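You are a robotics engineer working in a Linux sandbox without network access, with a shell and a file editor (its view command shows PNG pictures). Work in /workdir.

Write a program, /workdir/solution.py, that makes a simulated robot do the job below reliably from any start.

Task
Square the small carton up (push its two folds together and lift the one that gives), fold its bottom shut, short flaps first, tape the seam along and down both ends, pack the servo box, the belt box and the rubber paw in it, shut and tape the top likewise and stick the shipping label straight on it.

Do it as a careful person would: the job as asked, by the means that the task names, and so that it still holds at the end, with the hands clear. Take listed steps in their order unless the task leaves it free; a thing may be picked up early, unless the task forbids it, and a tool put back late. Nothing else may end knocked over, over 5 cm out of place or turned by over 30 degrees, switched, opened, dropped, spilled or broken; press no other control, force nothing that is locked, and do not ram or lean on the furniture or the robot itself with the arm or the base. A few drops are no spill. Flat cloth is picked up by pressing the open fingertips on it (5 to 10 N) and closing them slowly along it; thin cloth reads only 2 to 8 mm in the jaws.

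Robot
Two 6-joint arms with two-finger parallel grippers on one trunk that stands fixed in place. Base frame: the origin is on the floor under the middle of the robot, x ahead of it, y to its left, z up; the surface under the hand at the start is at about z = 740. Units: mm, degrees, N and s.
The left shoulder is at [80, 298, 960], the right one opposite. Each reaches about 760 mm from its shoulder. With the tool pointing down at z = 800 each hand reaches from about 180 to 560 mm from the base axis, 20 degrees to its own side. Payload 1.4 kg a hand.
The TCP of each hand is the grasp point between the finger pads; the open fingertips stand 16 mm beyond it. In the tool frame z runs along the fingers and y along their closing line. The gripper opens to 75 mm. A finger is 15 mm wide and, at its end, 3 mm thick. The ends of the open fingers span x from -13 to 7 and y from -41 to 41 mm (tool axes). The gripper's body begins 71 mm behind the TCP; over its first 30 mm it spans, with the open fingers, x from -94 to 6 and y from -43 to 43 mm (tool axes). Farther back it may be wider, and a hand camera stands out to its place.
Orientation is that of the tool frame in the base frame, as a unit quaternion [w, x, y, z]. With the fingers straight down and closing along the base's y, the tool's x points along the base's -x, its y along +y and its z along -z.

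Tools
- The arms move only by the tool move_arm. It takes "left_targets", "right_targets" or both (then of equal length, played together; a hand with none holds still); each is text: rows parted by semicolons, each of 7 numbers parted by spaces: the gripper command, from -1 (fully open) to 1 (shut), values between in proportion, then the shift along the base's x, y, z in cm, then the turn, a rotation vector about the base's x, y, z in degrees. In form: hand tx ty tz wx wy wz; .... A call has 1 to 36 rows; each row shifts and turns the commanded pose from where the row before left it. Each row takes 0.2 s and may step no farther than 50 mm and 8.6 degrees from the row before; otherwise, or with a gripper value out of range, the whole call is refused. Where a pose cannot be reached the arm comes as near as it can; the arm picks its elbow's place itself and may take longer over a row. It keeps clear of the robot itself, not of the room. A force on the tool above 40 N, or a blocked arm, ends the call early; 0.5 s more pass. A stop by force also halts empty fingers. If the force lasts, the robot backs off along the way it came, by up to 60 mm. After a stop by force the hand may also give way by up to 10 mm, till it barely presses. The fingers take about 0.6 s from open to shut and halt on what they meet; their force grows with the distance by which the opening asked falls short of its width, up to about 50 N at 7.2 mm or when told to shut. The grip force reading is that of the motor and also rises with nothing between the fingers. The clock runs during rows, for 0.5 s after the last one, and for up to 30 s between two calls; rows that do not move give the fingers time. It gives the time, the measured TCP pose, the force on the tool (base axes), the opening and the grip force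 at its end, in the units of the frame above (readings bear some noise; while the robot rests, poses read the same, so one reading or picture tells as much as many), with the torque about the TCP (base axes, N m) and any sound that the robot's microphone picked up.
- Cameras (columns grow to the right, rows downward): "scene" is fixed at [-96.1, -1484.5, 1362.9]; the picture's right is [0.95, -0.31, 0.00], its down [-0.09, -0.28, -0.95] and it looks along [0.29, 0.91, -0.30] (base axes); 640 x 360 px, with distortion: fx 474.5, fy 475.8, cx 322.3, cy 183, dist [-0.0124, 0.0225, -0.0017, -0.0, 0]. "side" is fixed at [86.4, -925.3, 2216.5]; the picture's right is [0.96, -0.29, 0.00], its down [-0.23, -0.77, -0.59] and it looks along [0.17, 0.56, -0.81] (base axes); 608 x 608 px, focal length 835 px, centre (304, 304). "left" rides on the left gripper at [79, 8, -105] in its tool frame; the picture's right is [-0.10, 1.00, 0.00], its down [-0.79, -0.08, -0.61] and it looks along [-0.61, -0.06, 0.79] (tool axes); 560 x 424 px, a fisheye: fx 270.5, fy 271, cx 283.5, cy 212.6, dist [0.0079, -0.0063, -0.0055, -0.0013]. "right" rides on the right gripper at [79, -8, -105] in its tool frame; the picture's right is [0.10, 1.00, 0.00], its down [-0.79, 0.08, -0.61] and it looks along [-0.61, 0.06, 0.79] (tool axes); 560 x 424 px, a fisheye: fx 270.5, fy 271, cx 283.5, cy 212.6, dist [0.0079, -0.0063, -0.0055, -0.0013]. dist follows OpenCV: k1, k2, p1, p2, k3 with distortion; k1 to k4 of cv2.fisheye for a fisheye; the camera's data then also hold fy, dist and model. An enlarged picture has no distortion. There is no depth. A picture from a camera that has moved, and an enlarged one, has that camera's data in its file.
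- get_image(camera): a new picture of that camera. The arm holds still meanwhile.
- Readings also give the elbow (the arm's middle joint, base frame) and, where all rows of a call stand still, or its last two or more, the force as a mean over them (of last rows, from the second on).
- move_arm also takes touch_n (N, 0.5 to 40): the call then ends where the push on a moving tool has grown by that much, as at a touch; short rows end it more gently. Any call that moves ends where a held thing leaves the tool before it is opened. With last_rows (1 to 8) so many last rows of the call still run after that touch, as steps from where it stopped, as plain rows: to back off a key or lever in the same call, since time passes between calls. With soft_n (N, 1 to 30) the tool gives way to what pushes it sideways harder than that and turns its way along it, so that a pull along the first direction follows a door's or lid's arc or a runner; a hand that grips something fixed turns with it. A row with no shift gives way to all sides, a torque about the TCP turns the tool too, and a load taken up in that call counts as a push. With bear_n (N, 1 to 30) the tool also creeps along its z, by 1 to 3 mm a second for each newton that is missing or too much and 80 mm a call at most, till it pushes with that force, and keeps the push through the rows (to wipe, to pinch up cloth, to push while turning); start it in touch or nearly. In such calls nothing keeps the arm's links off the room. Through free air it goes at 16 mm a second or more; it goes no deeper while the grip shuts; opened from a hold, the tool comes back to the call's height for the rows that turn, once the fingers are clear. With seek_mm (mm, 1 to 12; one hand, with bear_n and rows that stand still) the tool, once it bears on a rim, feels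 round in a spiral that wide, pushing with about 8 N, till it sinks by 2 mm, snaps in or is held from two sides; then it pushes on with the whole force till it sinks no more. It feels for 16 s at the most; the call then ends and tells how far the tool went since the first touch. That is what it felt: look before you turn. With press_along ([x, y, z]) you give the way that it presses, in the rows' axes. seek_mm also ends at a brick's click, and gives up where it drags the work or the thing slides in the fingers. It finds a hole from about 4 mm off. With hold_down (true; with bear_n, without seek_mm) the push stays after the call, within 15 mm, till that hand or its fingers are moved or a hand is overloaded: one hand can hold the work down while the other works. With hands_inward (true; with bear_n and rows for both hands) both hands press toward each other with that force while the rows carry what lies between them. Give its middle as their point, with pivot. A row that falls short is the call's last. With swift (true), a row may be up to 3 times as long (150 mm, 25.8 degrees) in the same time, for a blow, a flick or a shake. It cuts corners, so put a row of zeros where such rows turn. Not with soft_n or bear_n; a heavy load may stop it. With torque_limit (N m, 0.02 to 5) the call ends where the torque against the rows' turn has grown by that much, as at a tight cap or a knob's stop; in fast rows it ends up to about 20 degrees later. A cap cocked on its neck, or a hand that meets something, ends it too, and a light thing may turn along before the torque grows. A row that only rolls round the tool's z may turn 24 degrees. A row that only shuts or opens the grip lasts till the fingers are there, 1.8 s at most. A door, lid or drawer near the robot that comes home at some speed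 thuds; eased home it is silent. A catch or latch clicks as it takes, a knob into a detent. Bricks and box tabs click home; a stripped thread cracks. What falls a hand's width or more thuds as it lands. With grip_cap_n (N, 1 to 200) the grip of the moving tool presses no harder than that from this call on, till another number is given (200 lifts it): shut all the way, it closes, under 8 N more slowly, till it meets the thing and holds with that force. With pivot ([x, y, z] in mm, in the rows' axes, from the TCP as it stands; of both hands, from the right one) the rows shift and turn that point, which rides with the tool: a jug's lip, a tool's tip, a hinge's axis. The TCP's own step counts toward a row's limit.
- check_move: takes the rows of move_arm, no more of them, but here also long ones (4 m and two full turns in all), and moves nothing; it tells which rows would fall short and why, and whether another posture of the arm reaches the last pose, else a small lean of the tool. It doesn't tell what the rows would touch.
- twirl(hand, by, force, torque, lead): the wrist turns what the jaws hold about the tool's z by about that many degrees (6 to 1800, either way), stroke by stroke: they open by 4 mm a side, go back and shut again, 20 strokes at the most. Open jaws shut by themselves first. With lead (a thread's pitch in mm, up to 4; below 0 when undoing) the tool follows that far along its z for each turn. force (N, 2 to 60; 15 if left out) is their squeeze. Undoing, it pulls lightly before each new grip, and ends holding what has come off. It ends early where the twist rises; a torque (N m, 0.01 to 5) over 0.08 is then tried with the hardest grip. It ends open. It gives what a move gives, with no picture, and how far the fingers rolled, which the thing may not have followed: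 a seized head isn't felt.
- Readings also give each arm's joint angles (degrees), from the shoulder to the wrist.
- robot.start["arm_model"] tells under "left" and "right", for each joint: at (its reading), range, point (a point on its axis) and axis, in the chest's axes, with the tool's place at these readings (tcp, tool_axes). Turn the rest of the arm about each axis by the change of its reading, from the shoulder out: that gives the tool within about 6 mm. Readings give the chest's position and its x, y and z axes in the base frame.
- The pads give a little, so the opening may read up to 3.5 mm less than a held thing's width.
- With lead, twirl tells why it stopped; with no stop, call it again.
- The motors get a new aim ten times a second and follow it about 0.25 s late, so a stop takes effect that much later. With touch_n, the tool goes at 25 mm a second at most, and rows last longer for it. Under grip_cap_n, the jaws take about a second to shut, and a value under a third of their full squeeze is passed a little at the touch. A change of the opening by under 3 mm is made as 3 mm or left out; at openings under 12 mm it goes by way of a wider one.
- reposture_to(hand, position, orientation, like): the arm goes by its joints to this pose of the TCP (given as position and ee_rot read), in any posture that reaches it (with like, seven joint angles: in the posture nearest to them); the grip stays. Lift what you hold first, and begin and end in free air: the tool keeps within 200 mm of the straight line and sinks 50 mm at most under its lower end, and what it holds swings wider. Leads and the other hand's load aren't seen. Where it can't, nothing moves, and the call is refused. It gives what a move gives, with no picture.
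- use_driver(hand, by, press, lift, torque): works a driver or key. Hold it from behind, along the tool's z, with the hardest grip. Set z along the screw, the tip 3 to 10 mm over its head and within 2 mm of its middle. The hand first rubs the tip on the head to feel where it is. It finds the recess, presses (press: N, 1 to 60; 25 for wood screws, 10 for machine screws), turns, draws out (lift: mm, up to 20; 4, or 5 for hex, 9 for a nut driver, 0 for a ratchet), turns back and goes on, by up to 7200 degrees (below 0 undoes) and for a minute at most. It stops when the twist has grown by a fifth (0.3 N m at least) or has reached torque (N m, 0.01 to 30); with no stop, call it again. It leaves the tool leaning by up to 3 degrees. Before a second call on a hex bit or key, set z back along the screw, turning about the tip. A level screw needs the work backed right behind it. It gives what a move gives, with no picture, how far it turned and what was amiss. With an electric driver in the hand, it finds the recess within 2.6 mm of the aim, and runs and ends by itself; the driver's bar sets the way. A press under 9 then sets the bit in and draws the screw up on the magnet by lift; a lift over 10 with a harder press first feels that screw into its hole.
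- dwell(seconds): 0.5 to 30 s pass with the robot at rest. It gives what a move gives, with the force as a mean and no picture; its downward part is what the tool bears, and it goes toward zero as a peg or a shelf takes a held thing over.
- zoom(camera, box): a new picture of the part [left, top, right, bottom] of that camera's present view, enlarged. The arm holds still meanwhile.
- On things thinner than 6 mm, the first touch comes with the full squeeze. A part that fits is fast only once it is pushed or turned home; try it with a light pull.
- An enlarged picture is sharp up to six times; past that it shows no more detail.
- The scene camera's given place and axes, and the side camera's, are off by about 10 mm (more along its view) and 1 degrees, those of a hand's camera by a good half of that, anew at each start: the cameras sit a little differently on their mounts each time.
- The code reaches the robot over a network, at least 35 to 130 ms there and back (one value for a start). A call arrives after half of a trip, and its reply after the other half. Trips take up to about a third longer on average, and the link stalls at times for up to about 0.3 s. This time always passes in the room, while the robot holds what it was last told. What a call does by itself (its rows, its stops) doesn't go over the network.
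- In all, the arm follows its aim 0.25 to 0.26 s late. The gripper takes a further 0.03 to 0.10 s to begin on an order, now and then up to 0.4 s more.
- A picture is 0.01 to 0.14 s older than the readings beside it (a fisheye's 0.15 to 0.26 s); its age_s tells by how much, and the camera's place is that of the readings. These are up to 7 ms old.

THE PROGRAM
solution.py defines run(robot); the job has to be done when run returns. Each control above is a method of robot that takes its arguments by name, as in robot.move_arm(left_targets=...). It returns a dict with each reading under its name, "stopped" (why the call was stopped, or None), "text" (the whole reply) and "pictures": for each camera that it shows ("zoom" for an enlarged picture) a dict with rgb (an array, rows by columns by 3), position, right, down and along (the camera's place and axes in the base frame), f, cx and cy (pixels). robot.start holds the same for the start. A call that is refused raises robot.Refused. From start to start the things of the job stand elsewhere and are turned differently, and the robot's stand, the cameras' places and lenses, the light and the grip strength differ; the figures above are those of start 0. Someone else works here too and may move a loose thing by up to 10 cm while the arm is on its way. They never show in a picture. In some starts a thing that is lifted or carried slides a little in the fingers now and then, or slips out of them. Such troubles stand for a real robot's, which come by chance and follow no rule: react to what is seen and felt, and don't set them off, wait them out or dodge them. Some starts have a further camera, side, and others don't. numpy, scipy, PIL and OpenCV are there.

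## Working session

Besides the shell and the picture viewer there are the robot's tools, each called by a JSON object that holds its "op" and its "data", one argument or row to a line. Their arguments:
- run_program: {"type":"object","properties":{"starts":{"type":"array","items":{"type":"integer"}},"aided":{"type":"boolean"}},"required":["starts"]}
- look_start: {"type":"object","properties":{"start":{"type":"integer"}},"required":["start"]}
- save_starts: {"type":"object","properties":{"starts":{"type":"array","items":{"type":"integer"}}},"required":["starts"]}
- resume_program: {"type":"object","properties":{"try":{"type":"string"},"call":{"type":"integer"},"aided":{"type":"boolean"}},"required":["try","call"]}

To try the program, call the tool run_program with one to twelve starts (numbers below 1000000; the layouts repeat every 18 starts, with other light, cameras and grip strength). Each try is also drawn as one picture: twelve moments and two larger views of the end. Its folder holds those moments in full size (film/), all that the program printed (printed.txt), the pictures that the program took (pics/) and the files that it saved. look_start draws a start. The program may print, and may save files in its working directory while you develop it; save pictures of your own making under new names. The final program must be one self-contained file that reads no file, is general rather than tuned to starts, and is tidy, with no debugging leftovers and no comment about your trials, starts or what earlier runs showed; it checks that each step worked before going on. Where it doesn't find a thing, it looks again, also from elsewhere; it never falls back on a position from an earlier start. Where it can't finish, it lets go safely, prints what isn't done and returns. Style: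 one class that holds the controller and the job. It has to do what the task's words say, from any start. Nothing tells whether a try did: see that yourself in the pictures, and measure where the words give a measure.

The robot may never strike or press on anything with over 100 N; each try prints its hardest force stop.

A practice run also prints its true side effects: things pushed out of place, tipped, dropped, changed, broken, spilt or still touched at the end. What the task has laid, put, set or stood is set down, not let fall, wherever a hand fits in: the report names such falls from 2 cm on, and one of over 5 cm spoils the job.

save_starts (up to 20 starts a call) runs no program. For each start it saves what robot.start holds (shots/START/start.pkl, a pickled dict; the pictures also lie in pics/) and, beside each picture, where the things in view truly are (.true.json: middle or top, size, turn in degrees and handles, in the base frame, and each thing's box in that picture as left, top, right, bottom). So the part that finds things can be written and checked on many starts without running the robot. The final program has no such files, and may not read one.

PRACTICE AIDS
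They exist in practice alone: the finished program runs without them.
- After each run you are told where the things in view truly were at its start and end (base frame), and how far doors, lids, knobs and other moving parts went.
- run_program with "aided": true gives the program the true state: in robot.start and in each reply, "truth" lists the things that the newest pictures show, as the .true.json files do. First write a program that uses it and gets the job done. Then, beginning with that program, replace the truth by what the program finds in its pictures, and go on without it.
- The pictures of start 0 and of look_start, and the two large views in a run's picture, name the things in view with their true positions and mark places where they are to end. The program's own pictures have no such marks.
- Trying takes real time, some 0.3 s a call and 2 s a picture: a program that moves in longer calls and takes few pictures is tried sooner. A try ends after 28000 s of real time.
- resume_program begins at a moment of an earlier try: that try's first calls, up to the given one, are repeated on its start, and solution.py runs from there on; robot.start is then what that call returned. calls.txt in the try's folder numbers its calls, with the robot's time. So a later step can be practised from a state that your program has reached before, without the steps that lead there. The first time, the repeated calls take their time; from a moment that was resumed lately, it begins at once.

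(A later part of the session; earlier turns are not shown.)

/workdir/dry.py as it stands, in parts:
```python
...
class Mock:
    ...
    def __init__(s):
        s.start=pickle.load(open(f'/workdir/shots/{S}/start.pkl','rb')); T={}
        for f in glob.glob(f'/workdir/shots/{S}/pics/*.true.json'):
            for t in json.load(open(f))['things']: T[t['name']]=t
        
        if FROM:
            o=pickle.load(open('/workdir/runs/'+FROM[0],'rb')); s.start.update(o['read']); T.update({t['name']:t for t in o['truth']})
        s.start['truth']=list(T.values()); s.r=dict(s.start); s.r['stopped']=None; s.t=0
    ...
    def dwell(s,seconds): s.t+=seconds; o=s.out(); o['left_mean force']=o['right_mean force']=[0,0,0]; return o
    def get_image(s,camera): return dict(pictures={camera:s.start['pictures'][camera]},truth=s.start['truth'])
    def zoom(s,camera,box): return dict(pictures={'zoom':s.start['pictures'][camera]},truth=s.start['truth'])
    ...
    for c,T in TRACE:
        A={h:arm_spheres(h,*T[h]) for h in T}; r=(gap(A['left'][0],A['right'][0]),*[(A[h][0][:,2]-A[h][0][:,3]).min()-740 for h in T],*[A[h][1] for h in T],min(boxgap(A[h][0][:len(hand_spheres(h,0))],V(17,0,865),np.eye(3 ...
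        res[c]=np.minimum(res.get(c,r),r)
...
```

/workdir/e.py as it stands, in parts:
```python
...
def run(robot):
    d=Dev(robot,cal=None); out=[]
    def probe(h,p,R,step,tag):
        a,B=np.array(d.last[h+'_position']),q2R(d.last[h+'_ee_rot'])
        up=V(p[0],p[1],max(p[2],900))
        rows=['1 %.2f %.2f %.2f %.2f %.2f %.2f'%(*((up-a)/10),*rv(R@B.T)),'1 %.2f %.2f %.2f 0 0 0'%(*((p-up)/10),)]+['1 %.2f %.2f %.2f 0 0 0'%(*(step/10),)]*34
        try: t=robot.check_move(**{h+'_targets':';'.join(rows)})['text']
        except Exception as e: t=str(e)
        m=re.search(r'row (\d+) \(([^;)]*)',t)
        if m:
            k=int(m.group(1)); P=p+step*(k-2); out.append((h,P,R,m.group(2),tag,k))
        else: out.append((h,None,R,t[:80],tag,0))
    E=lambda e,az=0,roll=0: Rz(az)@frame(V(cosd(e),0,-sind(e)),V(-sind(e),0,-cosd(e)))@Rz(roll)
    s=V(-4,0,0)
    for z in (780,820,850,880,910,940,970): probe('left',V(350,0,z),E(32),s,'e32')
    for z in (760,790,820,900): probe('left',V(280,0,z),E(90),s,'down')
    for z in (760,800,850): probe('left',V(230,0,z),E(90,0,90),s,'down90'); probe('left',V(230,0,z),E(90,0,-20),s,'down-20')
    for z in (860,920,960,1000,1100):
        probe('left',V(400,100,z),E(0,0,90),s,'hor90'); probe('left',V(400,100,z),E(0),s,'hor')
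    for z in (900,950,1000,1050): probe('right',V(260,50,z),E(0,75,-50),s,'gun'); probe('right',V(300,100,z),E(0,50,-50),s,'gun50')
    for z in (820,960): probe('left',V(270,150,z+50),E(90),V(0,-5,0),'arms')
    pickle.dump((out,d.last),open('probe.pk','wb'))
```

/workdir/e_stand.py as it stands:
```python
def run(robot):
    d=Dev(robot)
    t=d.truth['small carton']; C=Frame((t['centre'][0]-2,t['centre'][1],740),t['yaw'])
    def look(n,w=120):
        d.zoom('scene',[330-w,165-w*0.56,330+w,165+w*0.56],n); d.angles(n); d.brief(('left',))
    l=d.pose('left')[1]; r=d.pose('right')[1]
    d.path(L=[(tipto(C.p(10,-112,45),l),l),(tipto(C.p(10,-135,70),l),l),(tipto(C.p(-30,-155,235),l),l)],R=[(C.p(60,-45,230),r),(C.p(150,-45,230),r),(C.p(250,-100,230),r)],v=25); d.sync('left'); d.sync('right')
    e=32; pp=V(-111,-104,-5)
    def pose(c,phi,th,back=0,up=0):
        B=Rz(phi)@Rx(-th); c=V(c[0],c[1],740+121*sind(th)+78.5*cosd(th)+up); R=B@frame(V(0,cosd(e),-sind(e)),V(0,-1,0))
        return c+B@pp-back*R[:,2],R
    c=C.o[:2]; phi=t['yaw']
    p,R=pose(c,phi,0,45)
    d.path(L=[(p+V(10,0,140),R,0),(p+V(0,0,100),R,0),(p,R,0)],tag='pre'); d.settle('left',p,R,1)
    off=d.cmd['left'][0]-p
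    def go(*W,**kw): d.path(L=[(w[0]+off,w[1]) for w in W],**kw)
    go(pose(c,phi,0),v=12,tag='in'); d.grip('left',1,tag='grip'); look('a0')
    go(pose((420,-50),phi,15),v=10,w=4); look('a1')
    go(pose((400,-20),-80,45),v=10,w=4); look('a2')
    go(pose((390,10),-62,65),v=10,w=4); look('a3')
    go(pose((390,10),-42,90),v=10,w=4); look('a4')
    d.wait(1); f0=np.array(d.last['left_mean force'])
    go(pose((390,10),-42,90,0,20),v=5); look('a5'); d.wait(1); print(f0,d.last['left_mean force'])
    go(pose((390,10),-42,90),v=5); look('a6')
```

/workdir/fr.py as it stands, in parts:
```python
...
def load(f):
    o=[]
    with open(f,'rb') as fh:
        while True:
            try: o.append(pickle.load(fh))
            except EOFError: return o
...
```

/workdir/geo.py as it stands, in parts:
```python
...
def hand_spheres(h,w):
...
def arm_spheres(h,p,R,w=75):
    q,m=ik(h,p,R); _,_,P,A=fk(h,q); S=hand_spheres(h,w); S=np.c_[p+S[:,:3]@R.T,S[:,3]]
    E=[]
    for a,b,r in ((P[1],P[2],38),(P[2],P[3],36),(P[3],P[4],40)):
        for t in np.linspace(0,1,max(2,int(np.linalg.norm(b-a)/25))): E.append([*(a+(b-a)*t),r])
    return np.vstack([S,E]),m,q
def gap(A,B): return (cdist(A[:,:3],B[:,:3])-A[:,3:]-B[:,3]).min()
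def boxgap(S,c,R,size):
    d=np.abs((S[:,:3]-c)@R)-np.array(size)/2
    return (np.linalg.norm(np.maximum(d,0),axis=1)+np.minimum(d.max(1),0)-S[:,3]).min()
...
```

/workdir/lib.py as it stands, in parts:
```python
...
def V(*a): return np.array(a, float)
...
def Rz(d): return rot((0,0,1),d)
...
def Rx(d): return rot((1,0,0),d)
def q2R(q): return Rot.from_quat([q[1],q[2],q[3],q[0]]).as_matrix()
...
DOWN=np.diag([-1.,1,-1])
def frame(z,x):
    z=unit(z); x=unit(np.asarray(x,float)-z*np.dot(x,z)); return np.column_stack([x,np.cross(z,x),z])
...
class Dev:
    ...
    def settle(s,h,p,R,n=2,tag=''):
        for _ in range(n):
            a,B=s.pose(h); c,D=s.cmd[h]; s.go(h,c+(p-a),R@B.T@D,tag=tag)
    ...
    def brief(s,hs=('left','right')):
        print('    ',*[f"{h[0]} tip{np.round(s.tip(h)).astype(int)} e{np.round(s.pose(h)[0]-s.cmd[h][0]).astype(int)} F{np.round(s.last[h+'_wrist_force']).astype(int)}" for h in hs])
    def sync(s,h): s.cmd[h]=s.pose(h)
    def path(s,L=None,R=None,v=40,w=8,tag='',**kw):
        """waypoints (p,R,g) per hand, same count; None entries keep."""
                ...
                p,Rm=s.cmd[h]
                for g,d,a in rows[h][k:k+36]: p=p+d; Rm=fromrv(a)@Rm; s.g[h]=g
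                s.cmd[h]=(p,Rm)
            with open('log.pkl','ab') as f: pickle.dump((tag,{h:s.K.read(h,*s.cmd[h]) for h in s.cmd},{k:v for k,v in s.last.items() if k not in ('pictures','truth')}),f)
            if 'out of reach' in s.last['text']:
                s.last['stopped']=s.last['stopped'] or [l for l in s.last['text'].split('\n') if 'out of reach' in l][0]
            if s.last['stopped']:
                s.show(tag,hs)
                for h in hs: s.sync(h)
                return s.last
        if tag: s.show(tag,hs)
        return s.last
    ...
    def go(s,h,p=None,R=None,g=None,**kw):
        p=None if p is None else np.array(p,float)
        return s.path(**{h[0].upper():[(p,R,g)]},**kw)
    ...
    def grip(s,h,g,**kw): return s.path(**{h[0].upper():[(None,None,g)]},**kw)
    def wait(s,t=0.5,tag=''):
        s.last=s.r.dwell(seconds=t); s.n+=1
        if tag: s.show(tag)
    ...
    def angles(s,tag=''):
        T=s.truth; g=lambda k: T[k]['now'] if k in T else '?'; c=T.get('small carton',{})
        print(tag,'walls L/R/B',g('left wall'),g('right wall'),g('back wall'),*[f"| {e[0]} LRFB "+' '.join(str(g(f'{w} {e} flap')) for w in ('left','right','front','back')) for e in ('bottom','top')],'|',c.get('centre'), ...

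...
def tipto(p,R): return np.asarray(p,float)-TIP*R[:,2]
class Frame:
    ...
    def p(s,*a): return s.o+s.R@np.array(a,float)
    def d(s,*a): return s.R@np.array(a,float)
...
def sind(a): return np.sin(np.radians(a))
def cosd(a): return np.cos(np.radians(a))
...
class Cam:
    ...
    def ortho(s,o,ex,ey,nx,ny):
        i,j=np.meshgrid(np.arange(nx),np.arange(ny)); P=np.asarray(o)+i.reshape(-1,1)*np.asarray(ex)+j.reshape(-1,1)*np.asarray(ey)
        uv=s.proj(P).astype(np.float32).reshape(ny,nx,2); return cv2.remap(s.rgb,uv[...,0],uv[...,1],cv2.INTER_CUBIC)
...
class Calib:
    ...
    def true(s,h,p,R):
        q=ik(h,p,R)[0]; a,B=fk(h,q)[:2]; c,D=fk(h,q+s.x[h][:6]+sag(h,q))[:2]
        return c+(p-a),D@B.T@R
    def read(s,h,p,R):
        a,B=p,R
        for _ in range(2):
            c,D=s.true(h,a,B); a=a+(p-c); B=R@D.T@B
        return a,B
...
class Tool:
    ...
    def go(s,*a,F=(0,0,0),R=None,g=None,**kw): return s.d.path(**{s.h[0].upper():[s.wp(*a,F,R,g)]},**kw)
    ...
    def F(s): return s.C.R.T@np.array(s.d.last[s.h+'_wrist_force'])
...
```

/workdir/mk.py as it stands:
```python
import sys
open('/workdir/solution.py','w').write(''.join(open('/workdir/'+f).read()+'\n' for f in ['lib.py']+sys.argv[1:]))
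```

```bash
cd /workdir; cat > t.py <<'E'
exec(open('geo.py').read())
import glob
out,last=pickle.load(open(sorted(glob.glob('runs/*/probe.pk'))[-1],'rb'))
for h,P,R,why,tag,k in out:
    if P is None: print(tag,why); continue
    S,m,q=arm_spheres(h,P,R,0); n=len(hand_spheres(h,0)); B=lambda S: boxgap(S,V(17,0,865),np.eye(3),(200,700,70))
    o='right' if h=='left' else 'left'; O=arm_spheres(o,np.array(last[o+'_position']),q2R(last[o+'_ee_rot']),75)[0]
    print(tag,k,P.astype(int),why[:34],'| cam',S[n-1,:3].astype(int),'wr',S[-1,:3].astype(int),'gap cam %d hand %d arm %d other %d m %d'%(B(S[n-5:n]),B(S[:n-5]),B(S[n+4:]),gap(S,O),m))
E
python3 t.py
```

```text
e32 left hand would fall short: row 1, 2, 3, 4, 5, 6, 7, 8, 9, 10, 11, 12, 13, 14, 1
e32 left hand would fall short: row 1, 2, 3, 4, 5, 6, 7, 8, 9, 10, 11, 12, 13, 14, 1
e32 left hand would fall short: row 1, 2, 3, 4, 5, 6, 7, 8, 9, 10, 11, 12, 13, 14, 1
e32 left hand would fall short: row 1, 2, 3, 4, 5, 6, 7, 8, 9, 10, 11, 12, 13, 14, 1
e32 left hand would fall short: row 1, 2, 3, 4, 5, 6, 7, 8, 9, 10, 11, 12, 13, 14, 1
e32 left hand would fall short: row 1, 2, 3, 4, 5, 6, 7, 8, 9, 10, 11, 12, 13, 14, 1
e32 left hand would fall short: row 1, 2, 3, 4, 5, 6, 7, 8, 9, 10, 11, 12, 13, 14, 1
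down left hand would fall short: row 1, 2, 3, 4, 5, 6, 7, 8, 9, 10, 11, 12, 13, 14, 1
down left hand would fall short: row 1, 2, 3, 4, 5, 6, 7, 8, 9, 10, 11, 12, 13, 14, 1
down left hand would fall short: row 1, 2, 3, 4, 5, 6, 7, 8, 9, 10, 11, 12, 13, 14, 1
down left hand would fall short: row 1, 2, 3, 4, 5, 6, 7, 8, 9, 10, 11, 12, 13, 14, 1
down90 left hand would fall short: row 1, 2, 3, 4, 5, 6, 7, 8, 9, 10, 11, 12, 13, 14, 1
down-20 left hand would fall short: row 1, 2, 3, 4, 5, 6, 7, 8, 9, 10, 11, 12, 13, 14, 1
down90 left hand would fall short: row 1, 2, 3, 4, 5, 6, 7, 8, 9, 10, 11, 12, 13, 14, 1
down-20 left hand would fall short: row 1, 2, 3, 4, 5, 6, 7, 8, 9, 10, 11, 12, 13, 14, 1
down90 left hand would fall short: row 1, 2, 3, 4, 5, 6, 7, 8, 9, 10, 11, 12, 13, 14, 1
down-20 left hand would fall short: row 1, 2, 3, 4, 5, 6, 7, 8, 9, 10, 11, 12, 13, 14, 1
hor90 left hand would fall short: row 1, 2, 3, 4, 5, 6, 7, 8, 9, 10, 11, 12, 13, 14, 1
hor left hand would fall short: row 2, 3, 4, 5, 6, 7, 8, 9, 10, 11, 12, 13, 14, 15, 
hor90 left hand would fall short: row 1, 2, 3, 4, 5, 6, 7, 8, 9, 10, 11, 12, 13, 14, 1
hor left hand would fall short: row 27, 28, 29, 30, 31, 32, 33, 34, 35, 36 (row 27: 
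hor90 left hand would fall short: row 1, 2, 3, 4, 5, 6, 7, 8, 9 (row 1: the arm would 
hor left hand would fall short: row 32, 33, 34, 35, 36 (row 32: the arm would meet t
hor90 left hand would fall short: row 1, 2, 3, 4, 5, 6, 7, 8, 9, 10, 11, 12, 13, 14, 1
hor every row is in reach
hor90 left hand would fall short: row 1, 2, 3, 4, 5, 6, 7, 8, 9, 10, 11, 12, 13, 14, 1
hor every row is in reach
gun right hand would fall short: row 1, 2, 3, 4, 5, 6, 7, 8, 9, 10, 11, 12, 13, 14, 
gun50 right hand would fall short: row 8, 9, 10, 11, 12, 13, 14, 15, 16, 17, 18, 19, 2
gun every row is in reach
gun50 every row is in reach
gun every row is in reach
gun50 every row is in reach
gun every row is in reach
gun50 every row is in reach
arms left hand would fall short: row 16, 17, 18, 19, 20, 21, 22, 23, 24, 25, 26, 27, 
arms left hand would fall short: row 14, 15, 16, 17, 18, 19, 20, 21, 22, 23, 24, 25, 
```

```bash
cd /workdir; python3 - <<'E'
s=open('e.py').read()
s=s.replace("r'row (\\d+) \\(([^;)]*)'","r'\\(row (\\d+): ([^;)]*)'")
s=s.replace("    for z in (820,960): probe('left',V(270,150,z+50),E(90),V(0,-5,0),'arms')\n","")
s=s.replace("    s=V(-4,0,0)\n","""    s=V(-4,0,0); L0=dict(d.last)
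    for R in (E(90),E(90,0,90),E(90,0,-45),E(45,-90),E(30,-70,-90)): probe('left',V(270,170,960),R,V(0,-6,0),'arms')
    for z in (820,860): probe('left',V(270,170,z),E(90),V(0,-6,0),'arms'); probe('left',V(270,170,z),E(40,-90),V(0,-6,0),'arms')
    d.go('right',V(300,-450,950))
""")
s=s.replace("    for z in (900,950,1000,1050):","    d.go('left',V(300,450,950))\n    for z in (880,920,960,1000):")
s=s.replace("pickle.dump((out,d.last)","pickle.dump((out,L0)")
open('e.py','w').write(s)
E
python3 mk.py e.py
```

```text
(no output)
```

{"op": "run_program", "data": {
  "starts": [0],
  "aided": true
}}

```text
start 0: the program ran to its end; ended at 10 s after 46 calls; force stops 0; side effects: none; picture: runs/030_start0/film.png
truly, at the start (base frame, mm): small carton middle [419.0, -71.0, 742.0], turned -84.0 degrees; servo box middle [389.0, 236.0, 764.0], turned 114.0 degrees; small carton inside top [377.0, -75.0, 818.0], turned -84.0 degrees; belt box middle [294.0, 255.0, 761.0], turned 109.0 degrees; rubber paw middle [350.0, 333.0, 764.0], turned -69.0 degrees; shipping label middle [541.0, 209.0, 815.0], turned -98.0 degrees; order board middle [335.0, 271.0, 744.0], turned 111.0 degrees; small carton left bottom flap middle [334.0, -45.0, 748.0], turned to 0.0 degrees (shut 90.0, open 0.0); small carton front bottom flap middle [333.0, -80.0, 742.0], turned to 0.0 degrees (shut 90.0, open 0.0); small carton left wall middle [416.0, -36.0, 748.0], turned to 2.0 degrees (shut 90.0, open 0.0); small carton back bottom flap middle [348.0, -229.0, 751.0], turned to 0.0 degrees (shut 90.0, open 0.0); label feeder middle [567.0, 205.0, 777.0], turned -98.0 degrees; small carton right bottom flap middle [356.0, -264.0, 744.0], turned to -0.0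 degrees (shut 90.0, open 0.0); small carton back wall middle [434.0, -221.0, 751.0], turned to 178.0 degrees (shut 90.0, open 0.0); small carton left top flap middle [498.0, -28.0, 748.0], turned to 0.0 degrees (shut 90.0, open 0.0); small carton front top flap middle [505.0, -63.0, 742.0], turned to 0.0 degrees (shut 90.0, open 0.0)
truly, at the end (base frame, mm): small carton middle [419.0, -71.0, 742.0], turned -84.0 degrees; servo box middle [389.0, 236.0, 764.0], turned 114.0 degrees; small carton inside top [377.0, -75.0, 818.0], turned -84.0 degrees; belt box middle [294.0, 255.0, 761.0], turned 109.0 degrees; rubber paw middle [350.0, 333.0, 764.0], turned -69.0 degrees; shipping label middle [541.0, 209.0, 815.0], turned -98.0 degrees; red tape gun middle [402.0, -502.0, 769.0], turned 8.0 degrees; order board middle [335.0, 271.0, 744.0], turned 111.0 degrees; small carton right bottom flap middle [356.0, -264.0, 744.0], turned to -0.0 degrees (shut 90.0, open 0.0); small carton back bottom flap middle [348.0, -229.0, 751.0], turned to 0.0 degrees (shut 90.0, open 0.0); small carton right wall middle [438.0, -256.0, 744.0], turned to 2.0 degrees (shut 90.0, open 0.0); small carton back wall middle [434.0, -221.0, 751.0], turned to 178.0 degrees (shut 90.0, open 0.0); teal t-shirt middle [589.0, 429.0, 772.0], its own corners (two of the hem, then the upper outer ends) [[504.0, 415.0, 742.0], [581.0, 433.0, 741.0], [637.0, 331.0, 741.0], [532.0, 503.0, 741.0]], the middle of its top edge [679.0, 402.0, 742.0], 20% lying open; small carton right top flap middle [520.0, -247.0, 744.0], turned to -0.0 degrees (shut 90.0, open 0.0); small carton back top flap middle [520.0, -212.0, 751.0], turned to 0.0 degrees (shut 90.0, open 0.0); label feeder middle [567.0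, 205.0, 777.0], turned -98.0 degrees
truly, parts that move: small carton left bottom flap turns from 90 (shut) to 0 (open) degrees: 0 at the start, 0 to 0 on the way, 0 at the end; small carton front bottom flap turns from 90 (shut) to 0 (open) degrees: 0 at the start, 0 to 0 on the way, 0 at the end; small carton left wall turns from 90 (shut) to 0 (open) degrees: 2 at the start, 2 to 2 on the way, 2 at the end; small carton back bottom flap turns from 90 (shut) to 0 (open) degrees: 0 at the start, 0 to 0 on the way, 0 at the end; small carton right bottom flap turns from 90 (shut) to 0 (open) degrees: -0 at the start, -0 to -0 on the way, -0 at the end; small carton back wall turns from 90 (shut) to 0 (open) degrees: 178 at the start, 178 to 178 on the way, 178 at the end; small carton left top flap turns from 90 (shut) to 0 (open) degrees: 0 at the start, 0 to 0 on the way, 0 at the end; small carton front top flap turns from 90 (shut) to 0 (open) degrees: 0 at the start, 0 to 0 on the way, 0 at the end
```

```bash
cd /workdir; python3 t.py
```

```text
arms 14 [270  98 960] the arm would meet the other arm | cam [ 186  106 1072] wr [ 314   97 1126] gap cam 168 hand 152 arm 136 other 54 m 15
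arms 11 [270 116 960] the arm would meet the other arm | cam [ 278  200 1072] wr [ 270   71 1126] gap cam 218 hand 156 arm 138 other 24 m 16
arms 18 [270  74 960] the arm would meet the other arm | cam [ 204   20 1072] wr [ 301  105 1126] gap cam 176 hand 153 arm 138 other 45 m 16
arms 33 [270 -16 960] the arm would meet the other arm | cam [277 122 979] wr [ 269   70 1108] gap cam 162 hand 156 arm 139 other -18 m 58
arms every row is in reach
arms 18 [270  74 820] the arm would meet the other arm | cam [186  82 932] wr [314  73 986] gap cam 59 hand 145 arm 128 other 36 m 45
arms 34 [270 -22 820] the arm would meet the other arm | cam [277 117 827] wr [270  77 960] gap cam 144 hand 108 arm 124 other -4 m 37
arms 17 [270  80 860] the arm would meet the other arm | cam [186  88 972] wr [ 313   80 1026] gap cam 82 hand 145 arm 132 other 39 m 37
arms 36 [270 -34 860] the arm would meet the other arm | cam [277 105 867] wr [ 269   65 1000] gap cam 143 hand 109 arm 136 other -14 m 42
e32 14 [302   0 780] the arm would meet the robot's bod | cam [162   8 768] wr [184   0 905] gap cam 59 hand 66 arm 27 other 33 m 36
e32 9 [322   0 820] the arm would meet the robot's bod | cam [182   8 808] wr [204   0 945] gap cam 52 hand 88 arm 58 other 0 m 38
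e32 10 [318   0 850] the arm would meet the robot's bod | cam [178   8 838] wr [200   0 975] gap cam 44 hand 95 arm 72 other -11 m 37
e32 10 [318   0 880] the arm would meet the robot's bod | cam [178   8 868] wr [ 200    0 1005] gap cam 44 hand 110 arm 94 other -18 m 37
e32 every row is in reach
e32 every row is in reach
e32 every row is in reach
down 30 [168   0 760] the arm would meet the robot's bod | cam [ 84   8 872] wr [211   0 926] gap cam -45 hand 44 arm 58 other 8 m 54
down 30 [168   0 790] the arm would meet the robot's bod | cam [ 84   8 902] wr [212   0 956] gap cam -15 hand 43 arm 70 other 8 m 51
down 31 [164   0 820] the arm would meet the robot's bod | cam [ 80   8 932] wr [208   0 986] gap cam 15 hand 39 arm 85 other 13 m 45
down every row is in reach
down90 4 [222   0 760] the arm would meet the robot's bod | cam [229  84 872] wr [221 -43 926] gap cam 95 hand 60 arm 68 other 8 m 52
down-20 13 [186   0 760] the arm would meet the robot's bod | cam [104 -21 872] wr [227  15 926] gap cam -29 hand 51 arm 73 other 0 m 38
down90 4 [222   0 800] the arm would meet the robot's bod | cam [229  84 912] wr [221 -44 966] gap cam 96 hand 60 arm 84 other -15 m 44
down-20 13 [186   0 800] the arm would meet the robot's bod | cam [104 -21 912] wr [227  15 966] gap cam -5 hand 51 arm 88 other 1 m 38
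down90 8 [206   0 850] the arm would meet the robot's bod | cam [213  84 962] wr [ 206  -44 1016] gap cam 98 hand 54 arm 106 other -20 m 35
down-20 14 [182   0 850] the arm would meet the robot's bod | cam [100 -21 962] wr [ 223   15 1016] gap cam 45 hand 54 arm 117 other 0 m 37
hor90 1 [404 100 860] joint 4 at its end (1 is at the sh | cam [292 184 868] wr [237  56 859] gap cam 158 hand 125 arm 37 other 63 m -17
hor 2 [400 100 860] joint 4 at its end (1 is at the sh | cam [288 108 776] wr [233  99 904] gap cam 162 hand 121 arm 28 other 73 m -17
hor90 3 [396 100 920] joint 4 at its end (1 is at the sh | cam [284 184 928] wr [229  55 920] gap cam 152 hand 118 arm 33 other 25 m -6
hor 27 [300 100 920] the arm would meet the robot's bod | cam [188 108 836] wr [133 100 964] gap cam 54 hand 51 arm 24 other 72 m -6
hor90 every row is in reach
hor 32 [280 100 960] the arm would meet the robot's bod | cam [168 108 876] wr [ 113  100 1004] gap cam 34 hand 77 arm 64 other 84 m 8
hor90 every row is in reach
hor every row is in reach
hor90 every row is in reach
hor every row is in reach
gun 1 [264  50 880] joint 4 at its end (1 is at the sh | cam [302 -76 832] wr [ 188 -101  908] gap cam 109 hand 32 arm -7 other 190 m -23
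gun50 2 [300 100 880] joint 4 at its end (1 is at the sh | cam [281 -30 832] wr [167  -5 908] gap cam 102 hand 42 arm -13 other 133 m -5
gun 1 [264  50 920] joint 4 at its end (1 is at the sh | cam [302 -76 872] wr [ 188 -101  948] gap cam 110 hand 52 arm 17 other 181 m -9
gun50 31 [184 100 920] the arm would meet the robot's bod | cam [165 -30 872] wr [ 51  -5 948] gap cam 2 hand -12 arm 8 other 157 m 0
gun every row is in reach
gun50 every row is in reach
gun every row is in reach
gun50 every row is in reach
```

```bash
cd /workdir
python3 - <<'E'
s=open('geo.py').read()
s=s.replace("    return np.vstack([S,E]),m,q","    E.append([*(P[4]+45*A[4]*(-1 if h=='right' else 1)),35])\n    return np.vstack([S,E]),m,q")
s=s.replace("def gap(A,B)","BEAM=(V(60,0,821),np.eye(3),V(200,800,72))\ndef gap(A,B)")
open('geo.py','w').write(s)
s=open('dry.py').read()
s=s.replace("A[h][0][:len(hand_spheres(h,0))],V(17,0,865),np.eye(3),(200,700,70))","A[h][0],*BEAM)")
open('dry.py','w').write(s)
s=open('lib.py').read()
s=s.replace("""                for h in hs: s.sync(h)
                return s.last""","""                for h in hs: s.sync(h)
                if 'out of reach' in s.last['text']: raise SystemExit
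                return s.last""")
open('lib.py','w').write(s)
s=open('e_stand.py').read()
a=s.index("    p,R=pose(c,phi,0,45)"); b=s.index("    go(pose((400,-20)")
s=s[:a]+"""    p0,R0=pose(c,phi,0); R=Rz(-42)@R0; p=p0-40*R[:,2]+C.d(-8,0,0)
    d.path(L=[(p+V(10,0,140),R,0),(p+V(0,0,100),R,0),(p,R,0)]); d.settle('left',p,R,1)
    off=d.cmd['left'][0]-p
    def go(*W,**kw): d.path(L=[(w[0]+off,w[1]) for w in W],**kw)
    go((p0+V(3,0,0),Rz(-35)@R0),(p0+V(3,0,0),Rz(-14)@R0),v=12,w=5,tag='in'); d.grip('left',1,tag='grip'); look('a0')
    go(pose((420,-50),-95,15),v=10,w=4); look('a1')
"""+s[b:]
open('e.py','w').write(s)
E
python3 mk.py e.py; python3 dry.py 0 021_start0/d.pkl -g
```

```text
dry ok, t=23
call: armgap lowL lowR marginL marginR beam
0: 45 15 177 12 2 58 | 1: 147 67 182 12 2 7 | 2: 335 67 182 12 2 7 | 3: 289 46 182 14 2 8 | 4: 289 47 182 30 2 8 | 5: 290 60 182 31 2 9 | 6: 311 125 182 26 2 47 | 7: 325 182 182 10 2 65 | 8: 341 182 182 10 2 65 | 9: 352 182 182 7 2 65 | 10: 352 182 182 8 2 65
```

{"op": "resume_program", "data": {
  "try": "021_start0",
  "call": 50,
  "aided": true
}}

```text
start 0: the program ran to its end; ended at 103 s after 2 calls; force stops 0; side effects: none; picture: runs/031_start0/film.png
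truly, at the start (base frame, mm): small carton middle [419.0, -71.0, 742.0], turned -84.0 degrees; servo box middle [389.0, 236.0, 764.0], turned 114.0 degrees; small carton inside top [377.0, -75.0, 818.0], turned -84.0 degrees; belt box middle [294.0, 255.0, 761.0], turned 109.0 degrees; rubber paw middle [350.0, 333.0, 764.0], turned -69.0 degrees; shipping label middle [541.0, 209.0, 815.0], turned -98.0 degrees; order board middle [335.0, 271.0, 744.0], turned 111.0 degrees; small carton left bottom flap middle [334.0, -45.0, 748.0], turned to 0.0 degrees (shut 90.0, open 0.0); small carton front bottom flap middle [333.0, -80.0, 742.0], turned to 0.0 degrees (shut 90.0, open 0.0); small carton left wall middle [416.0, -36.0, 748.0], turned to 2.0 degrees (shut 90.0, open 0.0); small carton back bottom flap middle [348.0, -229.0, 751.0], turned to 0.0 degrees (shut 90.0, open 0.0); label feeder middle [567.0, 205.0, 777.0], turned -98.0 degrees; small carton right bottom flap middle [356.0, -264.0, 744.0], turned to -0.0 degrees (shut 90.0, open 0.0); small carton back wall middle [434.0, -221.0, 751.0], turned to 178.0 degrees (shut 90.0, open 0.0); small carton left top flap middle [498.0, -28.0, 748.0], turned to 0.0 degrees (shut 90.0, open 0.0); small carton front top flap middle [505.0, -63.0, 742.0], turned to 0.0 degrees (shut 90.0, open 0.0)
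truly, at the end (base frame, mm): small carton middle [434.0, -67.0, 742.0], turned -85.0 degrees; servo box middle [389.0, 236.0, 764.0], turned 114.0 degrees; small carton inside top [392.0, -71.0, 819.0], turned -85.0 degrees; belt box middle [294.0, 255.0, 761.0], turned 109.0 degrees; rubber paw middle [350.0, 333.0, 764.0], turned -69.0 degrees; shipping label middle [541.0, 209.0, 815.0], turned -98.0 degrees; small carton left bottom flap middle [343.0, 35.0, 819.0], turned to 0.3 degrees (shut 90.0, open 0.0); small carton left wall middle [425.0, 41.0, 819.0], turned to 87.9 degrees (shut 90.0, open 0.0); small carton back bottom flap middle [348.0, -80.0, 896.0], turned to -0.6 degrees (shut 90.0, open 0.0); small carton back wall middle [434.0, -73.0, 895.0], turned to 92.1 degrees (shut 90.0, open 0.0); small carton front bottom flap middle [348.0, -74.0, 742.0], turned to -0.1 degrees (shut 90.0, open 0.0); small carton right bottom flap middle [361.0, -187.0, 818.0], turned to 1.3 degrees (shut 90.0, open 0.0); small carton left top flap middle [507.0, 48.0, 819.0], turned to 0.0 degrees (shut 90.0, open 0.0); small carton right wall middle [443.0, -182.0, 819.0], turned to 87.9 degrees (shut 90.0, open 0.0); small carton back top flap middle [520.0, -66.0, 895.0], turned to 0.1 degrees (shut 90.0, open 0.0); order board middle [335.0, 271.0, 744.0], turned 111.0 degrees
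truly, parts that move: small carton left bottom flap turns from 90 (shut) to 0 (open) degrees: 0 at the start, 0 to 0.3 on the way, 0.3 at the end; small carton front bottom flap turns from 90 (shut) to 0 (open) degrees: 0 at the start, -0.1 to 0 on the way, -0.1 at the end; small carton left wall turns from 90 (shut) to 0 (open) degrees: 2 at the start, 2 to 88.1 on the way, 87.9 at the end; small carton back bottom flap turns from 90 (shut) to 0 (open) degrees: 0 at the start, -0.6 to 0 on the way, -0.6 at the end; small carton right bottom flap turns from 90 (shut) to 0 (open) degrees: -0 at the start, -0 to 1.3 on the way, 1.3 at the end; small carton back wall turns from 90 (shut) to 0 (open) degrees: 178 at the start, 91.9 to 178 on the way, 92.1 at the end; small carton left top flap turns from 90 (shut) to 0 (open) degrees: 0 at the start, 0 to 0 on the way, 0 at the end; small carton front top flap turns from 90 (shut) to 0 (open) degrees: 0 at the start, 0 to 0 on the way, 0 at the end
 t=102.7 | l p[291.   57.7 883.7] e[ 0.  -4.2 49. ] er[-1.5 -1.2 -0.3] F[-0.1  0.4  2.5] w38.1 STOP left hand out of reach, approached as far as the arm can: row 13 (row 13: the arm would meet the robot's body; short by 7.0 mm and 0.0 degrees)
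```

```bash
cd /workdir; cat > top.py <<'E'
exec(open('geo.py').read())
import glob
out=[];k=0.27
for S in range(18):
    st=pickle.load(open(f'shots/{S}/start.pkl','rb')); P=st['pictures']; c=Cam(P.get('side') or P['scene'])
    im=c.ortho((850,550,742),(0,-1/k,0),(-1/k,0,0),int(1300*k),int(750*k))[:,:,::-1].copy(); px=lambda p:(int((550-p[1])*k),int((850-p[0])*k))
    T={}
    for f in glob.glob(f'shots/{S}/pics/*.true.json'):
        for t in json.load(open(f))['things']: T[t['name']]=t
    for n,t in T.items():
        if 'size' in t and 'centre' in t:
            a,b=t['size'][0]/2,t['size'][1]/2; box=(-110,260,-121,121) if n=='small carton' else (-a,a,-b,b); F=Frame(t['centre'],t['yaw'])
            cv2.polylines(im,[np.array([px(F.p(box[i],box[j],0)) for i,j in((0,2),(1,2),(1,3),(0,3))])],True,(255,0,255),1)
    cv2.rectangle(im,px((600,0)),px((300,-300)),(0,255,0),1); cv2.putText(im,str(S),(3,16),0,0.6,(0,255,255),2); out.append(im)
    f=lambda n:('%d,%d/%d'%(*T[n]['centre'][:2],T[n]['yaw']) if n in T else '-')
    print(S,'side' in P,*[f(n) for n in('small carton','order board','label feeder','red tape gun','carton leaflet')],[n for n in T if 'carton' not in n and n not in('order board','label feeder','red tape gun','servo box','belt box','rubber paw','shipping label')])
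out+=[out[0]*0]*2
cv2.imwrite('v/a.png',np.vstack([np.hstack(out[i:i+4]) for i in range(0,20,4)]))
E
python3 top.py
```

```text
0 True 419,-71/-84 335,271/111 567,205/-98 - - []
1 True 496,-90/-97 373,183/77 582,227/-91 - - []
2 True 511,-93/-179 - - - - []
3 True 519,-22/-100 445,210/171 628,256/-90 - - []
4 True 509,44/-93 396,305/91 611,303/-91 - - []
5 True - 378,265/-90 - - - []
6 True 481,-59/-98 383,272/66 603,176/-95 - - []
7 True 489,-31/-83 431,261/-94 - - - []
8 True - 438,334/75 668,325/-92 - - []
9 True 492,29/-93 443,334/-9 660,328/-93 - - []
10 True 418,-88/-109 329,161/-176 - - - []
11 True - 372,187/95 - - - []
12 True - 459,270/-95 671,189/-92 - - []
13 True 450,-66/-80 381,245/75 582,226/-64 - - []
14 True 509,-70/-68 420,221/-86 593,205/-92 - - []
15 True 447,-85/-97 416,243/-89 - - - []
16 True 433,27/-89 343,358/4 533,310/-87 - - []
17 True 496,32/-106 413,367/84 - - - []
```

View /workdir/v/a.png

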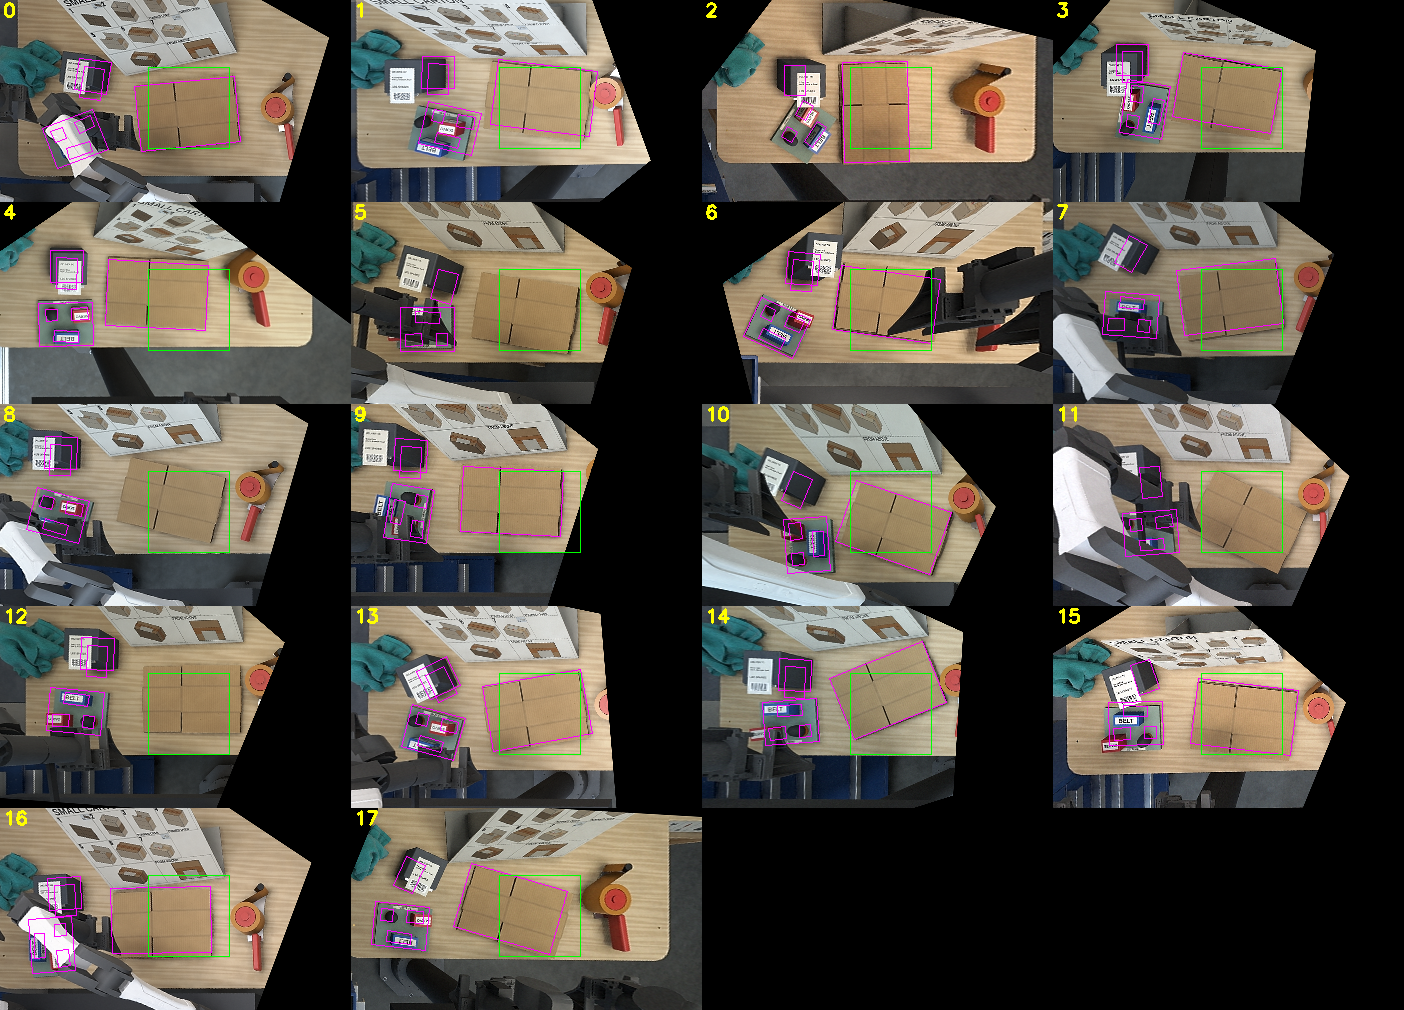

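```bash
cd /workdir; python3 - <<'E'
s=open('e_stand.py').read()
a=s.index("    c=C.o[:2]"); b=s.index("    go(pose((400,-20)")
s=s[:a]+"""    D=frame(V(0,0.2,-1),V(-1,0,0))
    d.path(L=[(V(330,150,950),DOWN)]*3,R=[(C.p(160,-90,200),D,1),(C.p(140,-90,100),D),(C.p(140,-90,60),D)])
    d.go('right',C.p(25,-60,60),v=10); d.path(R=[(C.p(70,-110,70),D),(V(330,-330,900),DOWN)]); look('p')
    t=d.truth['small carton']; c=V(t['centre'][0]-2,t['centre'][1]); phi=t['yaw']
    p,R=pose(c,phi,0,45)
    d.path(L=[(p+V(0,0,140),R,0),(p,R,0)]); d.settle('left',p,R,1)
    off=d.cmd['left'][0]-p
    def go(*W,**kw): d.path(L=[(w[0]+off,w[1]) for w in W],**kw)
    go(pose(c,phi,0),v=12,w=5); d.grip('left',1,tag='grip'); look('a0')
    go(pose(c,phi+5,15),v=10,w=4); look('a1')
"""+s[b:].replace("(400,-20),-80,45","(410,-10),-85,45")
open('e.py','w').write(s)
E
python3 mk.py e.py; python3 dry.py 0 021_start0/d.pkl -g
```

```text
dry ok, t=31
call: armgap lowL lowR marginL marginR beam
0: 45 15 177 12 2 58 | 1: 137 182 45 12 5 65 | 2: 199 182 45 18 49 65 | 3: 219 182 50 18 30 65 | 4: 223 71 145 23 30 -36 | 5: 228 71 145 35 30 -36 | 6: 233 47 145 35 30 -26 | 7: 251 47 145 38 30 2 | 8: 243 63 145 40 30 0 | 9: 251 122 145 27 30 41 | 10: 328 182 145 10 30 65 | 11: 331 182 145 10 30 65 | 12: 350 182 145 7 30 65 | 13: 350 182 145 8 30 65
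```

{"op": "resume_program", "data": {
  "try": "021_start0",
  "call": 50,
  "aided": true
}}

```text
start 0: the program ran to its end; ended at 112 s after 6 calls; force stops 0; side effects: none; picture: runs/032_start0/film.png
truly, at the start (base frame, mm): small carton middle [419.0, -71.0, 742.0], turned -84.0 degrees; servo box middle [389.0, 236.0, 764.0], turned 114.0 degrees; small carton inside top [377.0, -75.0, 818.0], turned -84.0 degrees; belt box middle [294.0, 255.0, 761.0], turned 109.0 degrees; rubber paw middle [350.0, 333.0, 764.0], turned -69.0 degrees; shipping label middle [541.0, 209.0, 815.0], turned -98.0 degrees; order board middle [335.0, 271.0, 744.0], turned 111.0 degrees; small carton left bottom flap middle [334.0, -45.0, 748.0], turned to 0.0 degrees (shut 90.0, open 0.0); small carton front bottom flap middle [333.0, -80.0, 742.0], turned to 0.0 degrees (shut 90.0, open 0.0); small carton left wall middle [416.0, -36.0, 748.0], turned to 2.0 degrees (shut 90.0, open 0.0); small carton back bottom flap middle [348.0, -229.0, 751.0], turned to 0.0 degrees (shut 90.0, open 0.0); label feeder middle [567.0, 205.0, 777.0], turned -98.0 degrees; small carton right bottom flap middle [356.0, -264.0, 744.0], turned to -0.0 degrees (shut 90.0, open 0.0); small carton back wall middle [434.0, -221.0, 751.0], turned to 178.0 degrees (shut 90.0, open 0.0); small carton left top flap middle [498.0, -28.0, 748.0], turned to 0.0 degrees (shut 90.0, open 0.0); small carton front top flap middle [505.0, -63.0, 742.0], turned to 0.0 degrees (shut 90.0, open 0.0)
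truly, at the end (base frame, mm): small carton middle [448.0, 11.0, 742.0], turned -87.0 degrees; servo box middle [389.0, 236.0, 764.0], turned 114.0 degrees; small carton inside top [406.0, 9.0, 818.0], turned -87.0 degrees; belt box middle [294.0, 255.0, 761.0], turned 109.0 degrees; rubber paw middle [350.0, 333.0, 764.0], turned -69.0 degrees; shipping label middle [541.0, 209.0, 815.0], turned -98.0 degrees; small carton left bottom flap middle [360.0, 116.0, 819.0], turned to 0.3 degrees (shut 90.0, open 0.0); small carton back bottom flap middle [362.0, 2.0, 896.0], turned to -0.6 degrees (shut 90.0, open 0.0); small carton left wall middle [442.0, 121.0, 819.0], turned to 88.2 degrees (shut 90.0, open 0.0); small carton back wall middle [448.0, 7.0, 895.0], turned to 91.8 degrees (shut 90.0, open 0.0); small carton front bottom flap middle [361.0, 7.0, 742.0], turned to 0.0 degrees (shut 90.0, open 0.0); order board middle [335.0, 271.0, 744.0], turned 111.0 degrees; red tape gun middle [402.0, -502.0, 769.0], turned 8.0 degrees; small carton left top flap middle [525.0, 125.0, 819.0], turned to 0.0 degrees (shut 90.0, open 0.0); small carton right bottom flap middle [371.0, -106.0, 818.0], turned to 1.3 degrees (shut 90.0, open 0.0); small carton back top flap middle [534.0, 11.0, 895.0], turned to 0.1 degrees (shut 90.0, open 0.0)
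truly, parts that move: small carton left bottom flap turns from 90 (shut) to 0 (open) degrees: 0 at the start, 0 to 0.3 on the way, 0.3 at the end; small carton front bottom flap turns from 90 (shut) to 0 (open) degrees: 0 at the start, -0.1 to 0 on the way, 0 at the end; small carton left wall turns from 90 (shut) to 0 (open) degrees: 2 at the start, 2 to 99.6 on the way, 88.2 at the end; small carton back bottom flap turns from 90 (shut) to 0 (open) degrees: 0 at the start, -0.6 to 0 on the way, -0.6 at the end; small carton right bottom flap turns from 90 (shut) to 0 (open) degrees: -0 at the start, -0 to 1.3 on the way, 1.3 at the end; small carton back wall turns from 90 (shut) to 0 (open) degrees: 178 at the start, 80.4 to 178 on the way, 91.8 at the end; small carton left top flap turns from 90 (shut) to 0 (open) degrees: 0 at the start, 0 to 0 on the way, 0 at the end; small carton front top flap turns from 90 (shut) to 0 (open) degrees: 0 at the start, 0 to 0.6 on the way, 0.4 at the end
p walls L/R/B 88.2 88.1 91.8 | b LRFB 0.3 1.3 0.0 -0.6 | t LRFB 0.0 -0.0 ? 0.1 | [448.0, 11.0, 742.0] -87.0 0 call 5
     l tip[330 149 938] e[ 0 -1  4] F[ 2 -1  0]
 t=111.8 | l p[297.  110.  886.4] e[-1.3 -4.4 49. ] er[-1.3 -1.3 -0. ] F[-1.3 -1.2  2.7] w38.1 STOP left hand out of reach, approached as far as the arm can: row 11 (row 11: the arm would meet the robot's body; short by 5.0 mm and 0.0 degrees)
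```

```bash
cd /workdir; cat > e.py <<'E'
def run(robot):
    d=Dev(robot)
    t=d.truth['small carton']; C=Frame((t['centre'][0]-2,t['centre'][1],740),t['yaw'])
    def look(n,w=120):
        d.zoom('scene',[330-w,165-w*0.56,330+w,165+w*0.56],n); d.angles(n); d.brief(('right',))
    l=d.pose('left')[1]; r=d.pose('right')[1]
    d.path(L=[(tipto(C.p(10,-112,45),l),l),(tipto(C.p(10,-135,70),l),l),(tipto(C.p(-30,-155,235),l),l)],R=[(C.p(60,-45,230),r),(C.p(150,-45,230),r),(V(330,-380,930),DOWN)],v=25); d.sync('left'); d.sync('right')
    def pusher(F,x,z):
        R=frame(F.d(sind(35),0,-cosd(35)),F.d(0,-1,0)); return tipto(F.p(x,-95,z),R),R,1
    W=[pusher(C,-135,200),pusher(C,-135,60),pusher(C,-116,60)]; d.path(L=W); W=[]; F=C; yaw=t['yaw']
    for k in range(8):
        F=Frame(F.p(np.radians(4)*88**2/95,0,0),yaw:=yaw+4); W.append(pusher(F,-116,60))
    d.path(L=W,v=12); d.path(L=[pusher(F,-140,70),pusher(F,-160,200),(V(330,200,950),DOWN)]); print('plan',F.o,yaw); look('p')
    e=32; pp=V(111,-104,-5)
    def pose(c,phi,th,back=0,up=0):
        B=Rz(phi)@Rx(-th); c=V(c[0],c[1],740+121*sind(th)+78.5*cosd(th)+up); R=B@frame(V(0,cosd(e),-sind(e)),V(0,-1,0))
        return c+B@pp-back*R[:,2],R
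    t=d.truth['small carton']; c=V(t['centre'][0]-2,t['centre'][1]); phi=t['yaw']
    if phi<-75: c=F.o[:2]; phi=yaw
    p,R=pose(c,phi,0,45)
    d.path(R=[(p+V(0,0,100),R,0),(p,R,0)]); d.settle('right',p,R,1)
    off=d.cmd['right'][0]-p
    def go(*W,**kw): d.path(R=[(w[0]+off,w[1]) for w in W],**kw)
    go(pose(c,phi,0),v=12,w=5); d.grip('right',1,tag='grip'); look('a0')
    go(pose(c,phi-5,15),v=10,w=4); look('a1')
    go(pose((410,-60),-90,45),v=10,w=4); look('a2')
    go(pose((400,-70),-115,65),v=10,w=4); look('a3')
    go(pose((390,-70),-135,90),v=10,w=4); look('a4')
    d.wait(1); f0=np.array(d.last['right_mean force'])
    go(pose((390,-70),-135,90,0,15),v=5); look('a5'); d.wait(1); print(f0,d.last['right_mean force'])
    go(pose((390,-70),-135,90),v=5); look('a6')
E
python3 mk.py e.py; python3 dry.py 0 021_start0/d.pkl -g
```

```text
dry ok, t=34
call: armgap lowL lowR marginL marginR beam
0: 45 15 175 12 8 58 | 1: 141 67 175 13 23 65 | 2: 216 67 175 28 23 42 | 3: 226 77 175 19 23 47 | 4: 414 182 69 19 23 65 | 5: 426 182 69 19 23 65 | 6: 410 182 46 19 24 65 | 7: 411 182 46 19 27 65 | 8: 377 182 61 19 28 65 | 9: 277 182 122 19 30 65 | 10: 271 182 182 19 9 65 | 11: 275 182 182 19 4 65 | 12: 294 182 182 19 1 65 | 13: 293 182 182 19 2 65
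```

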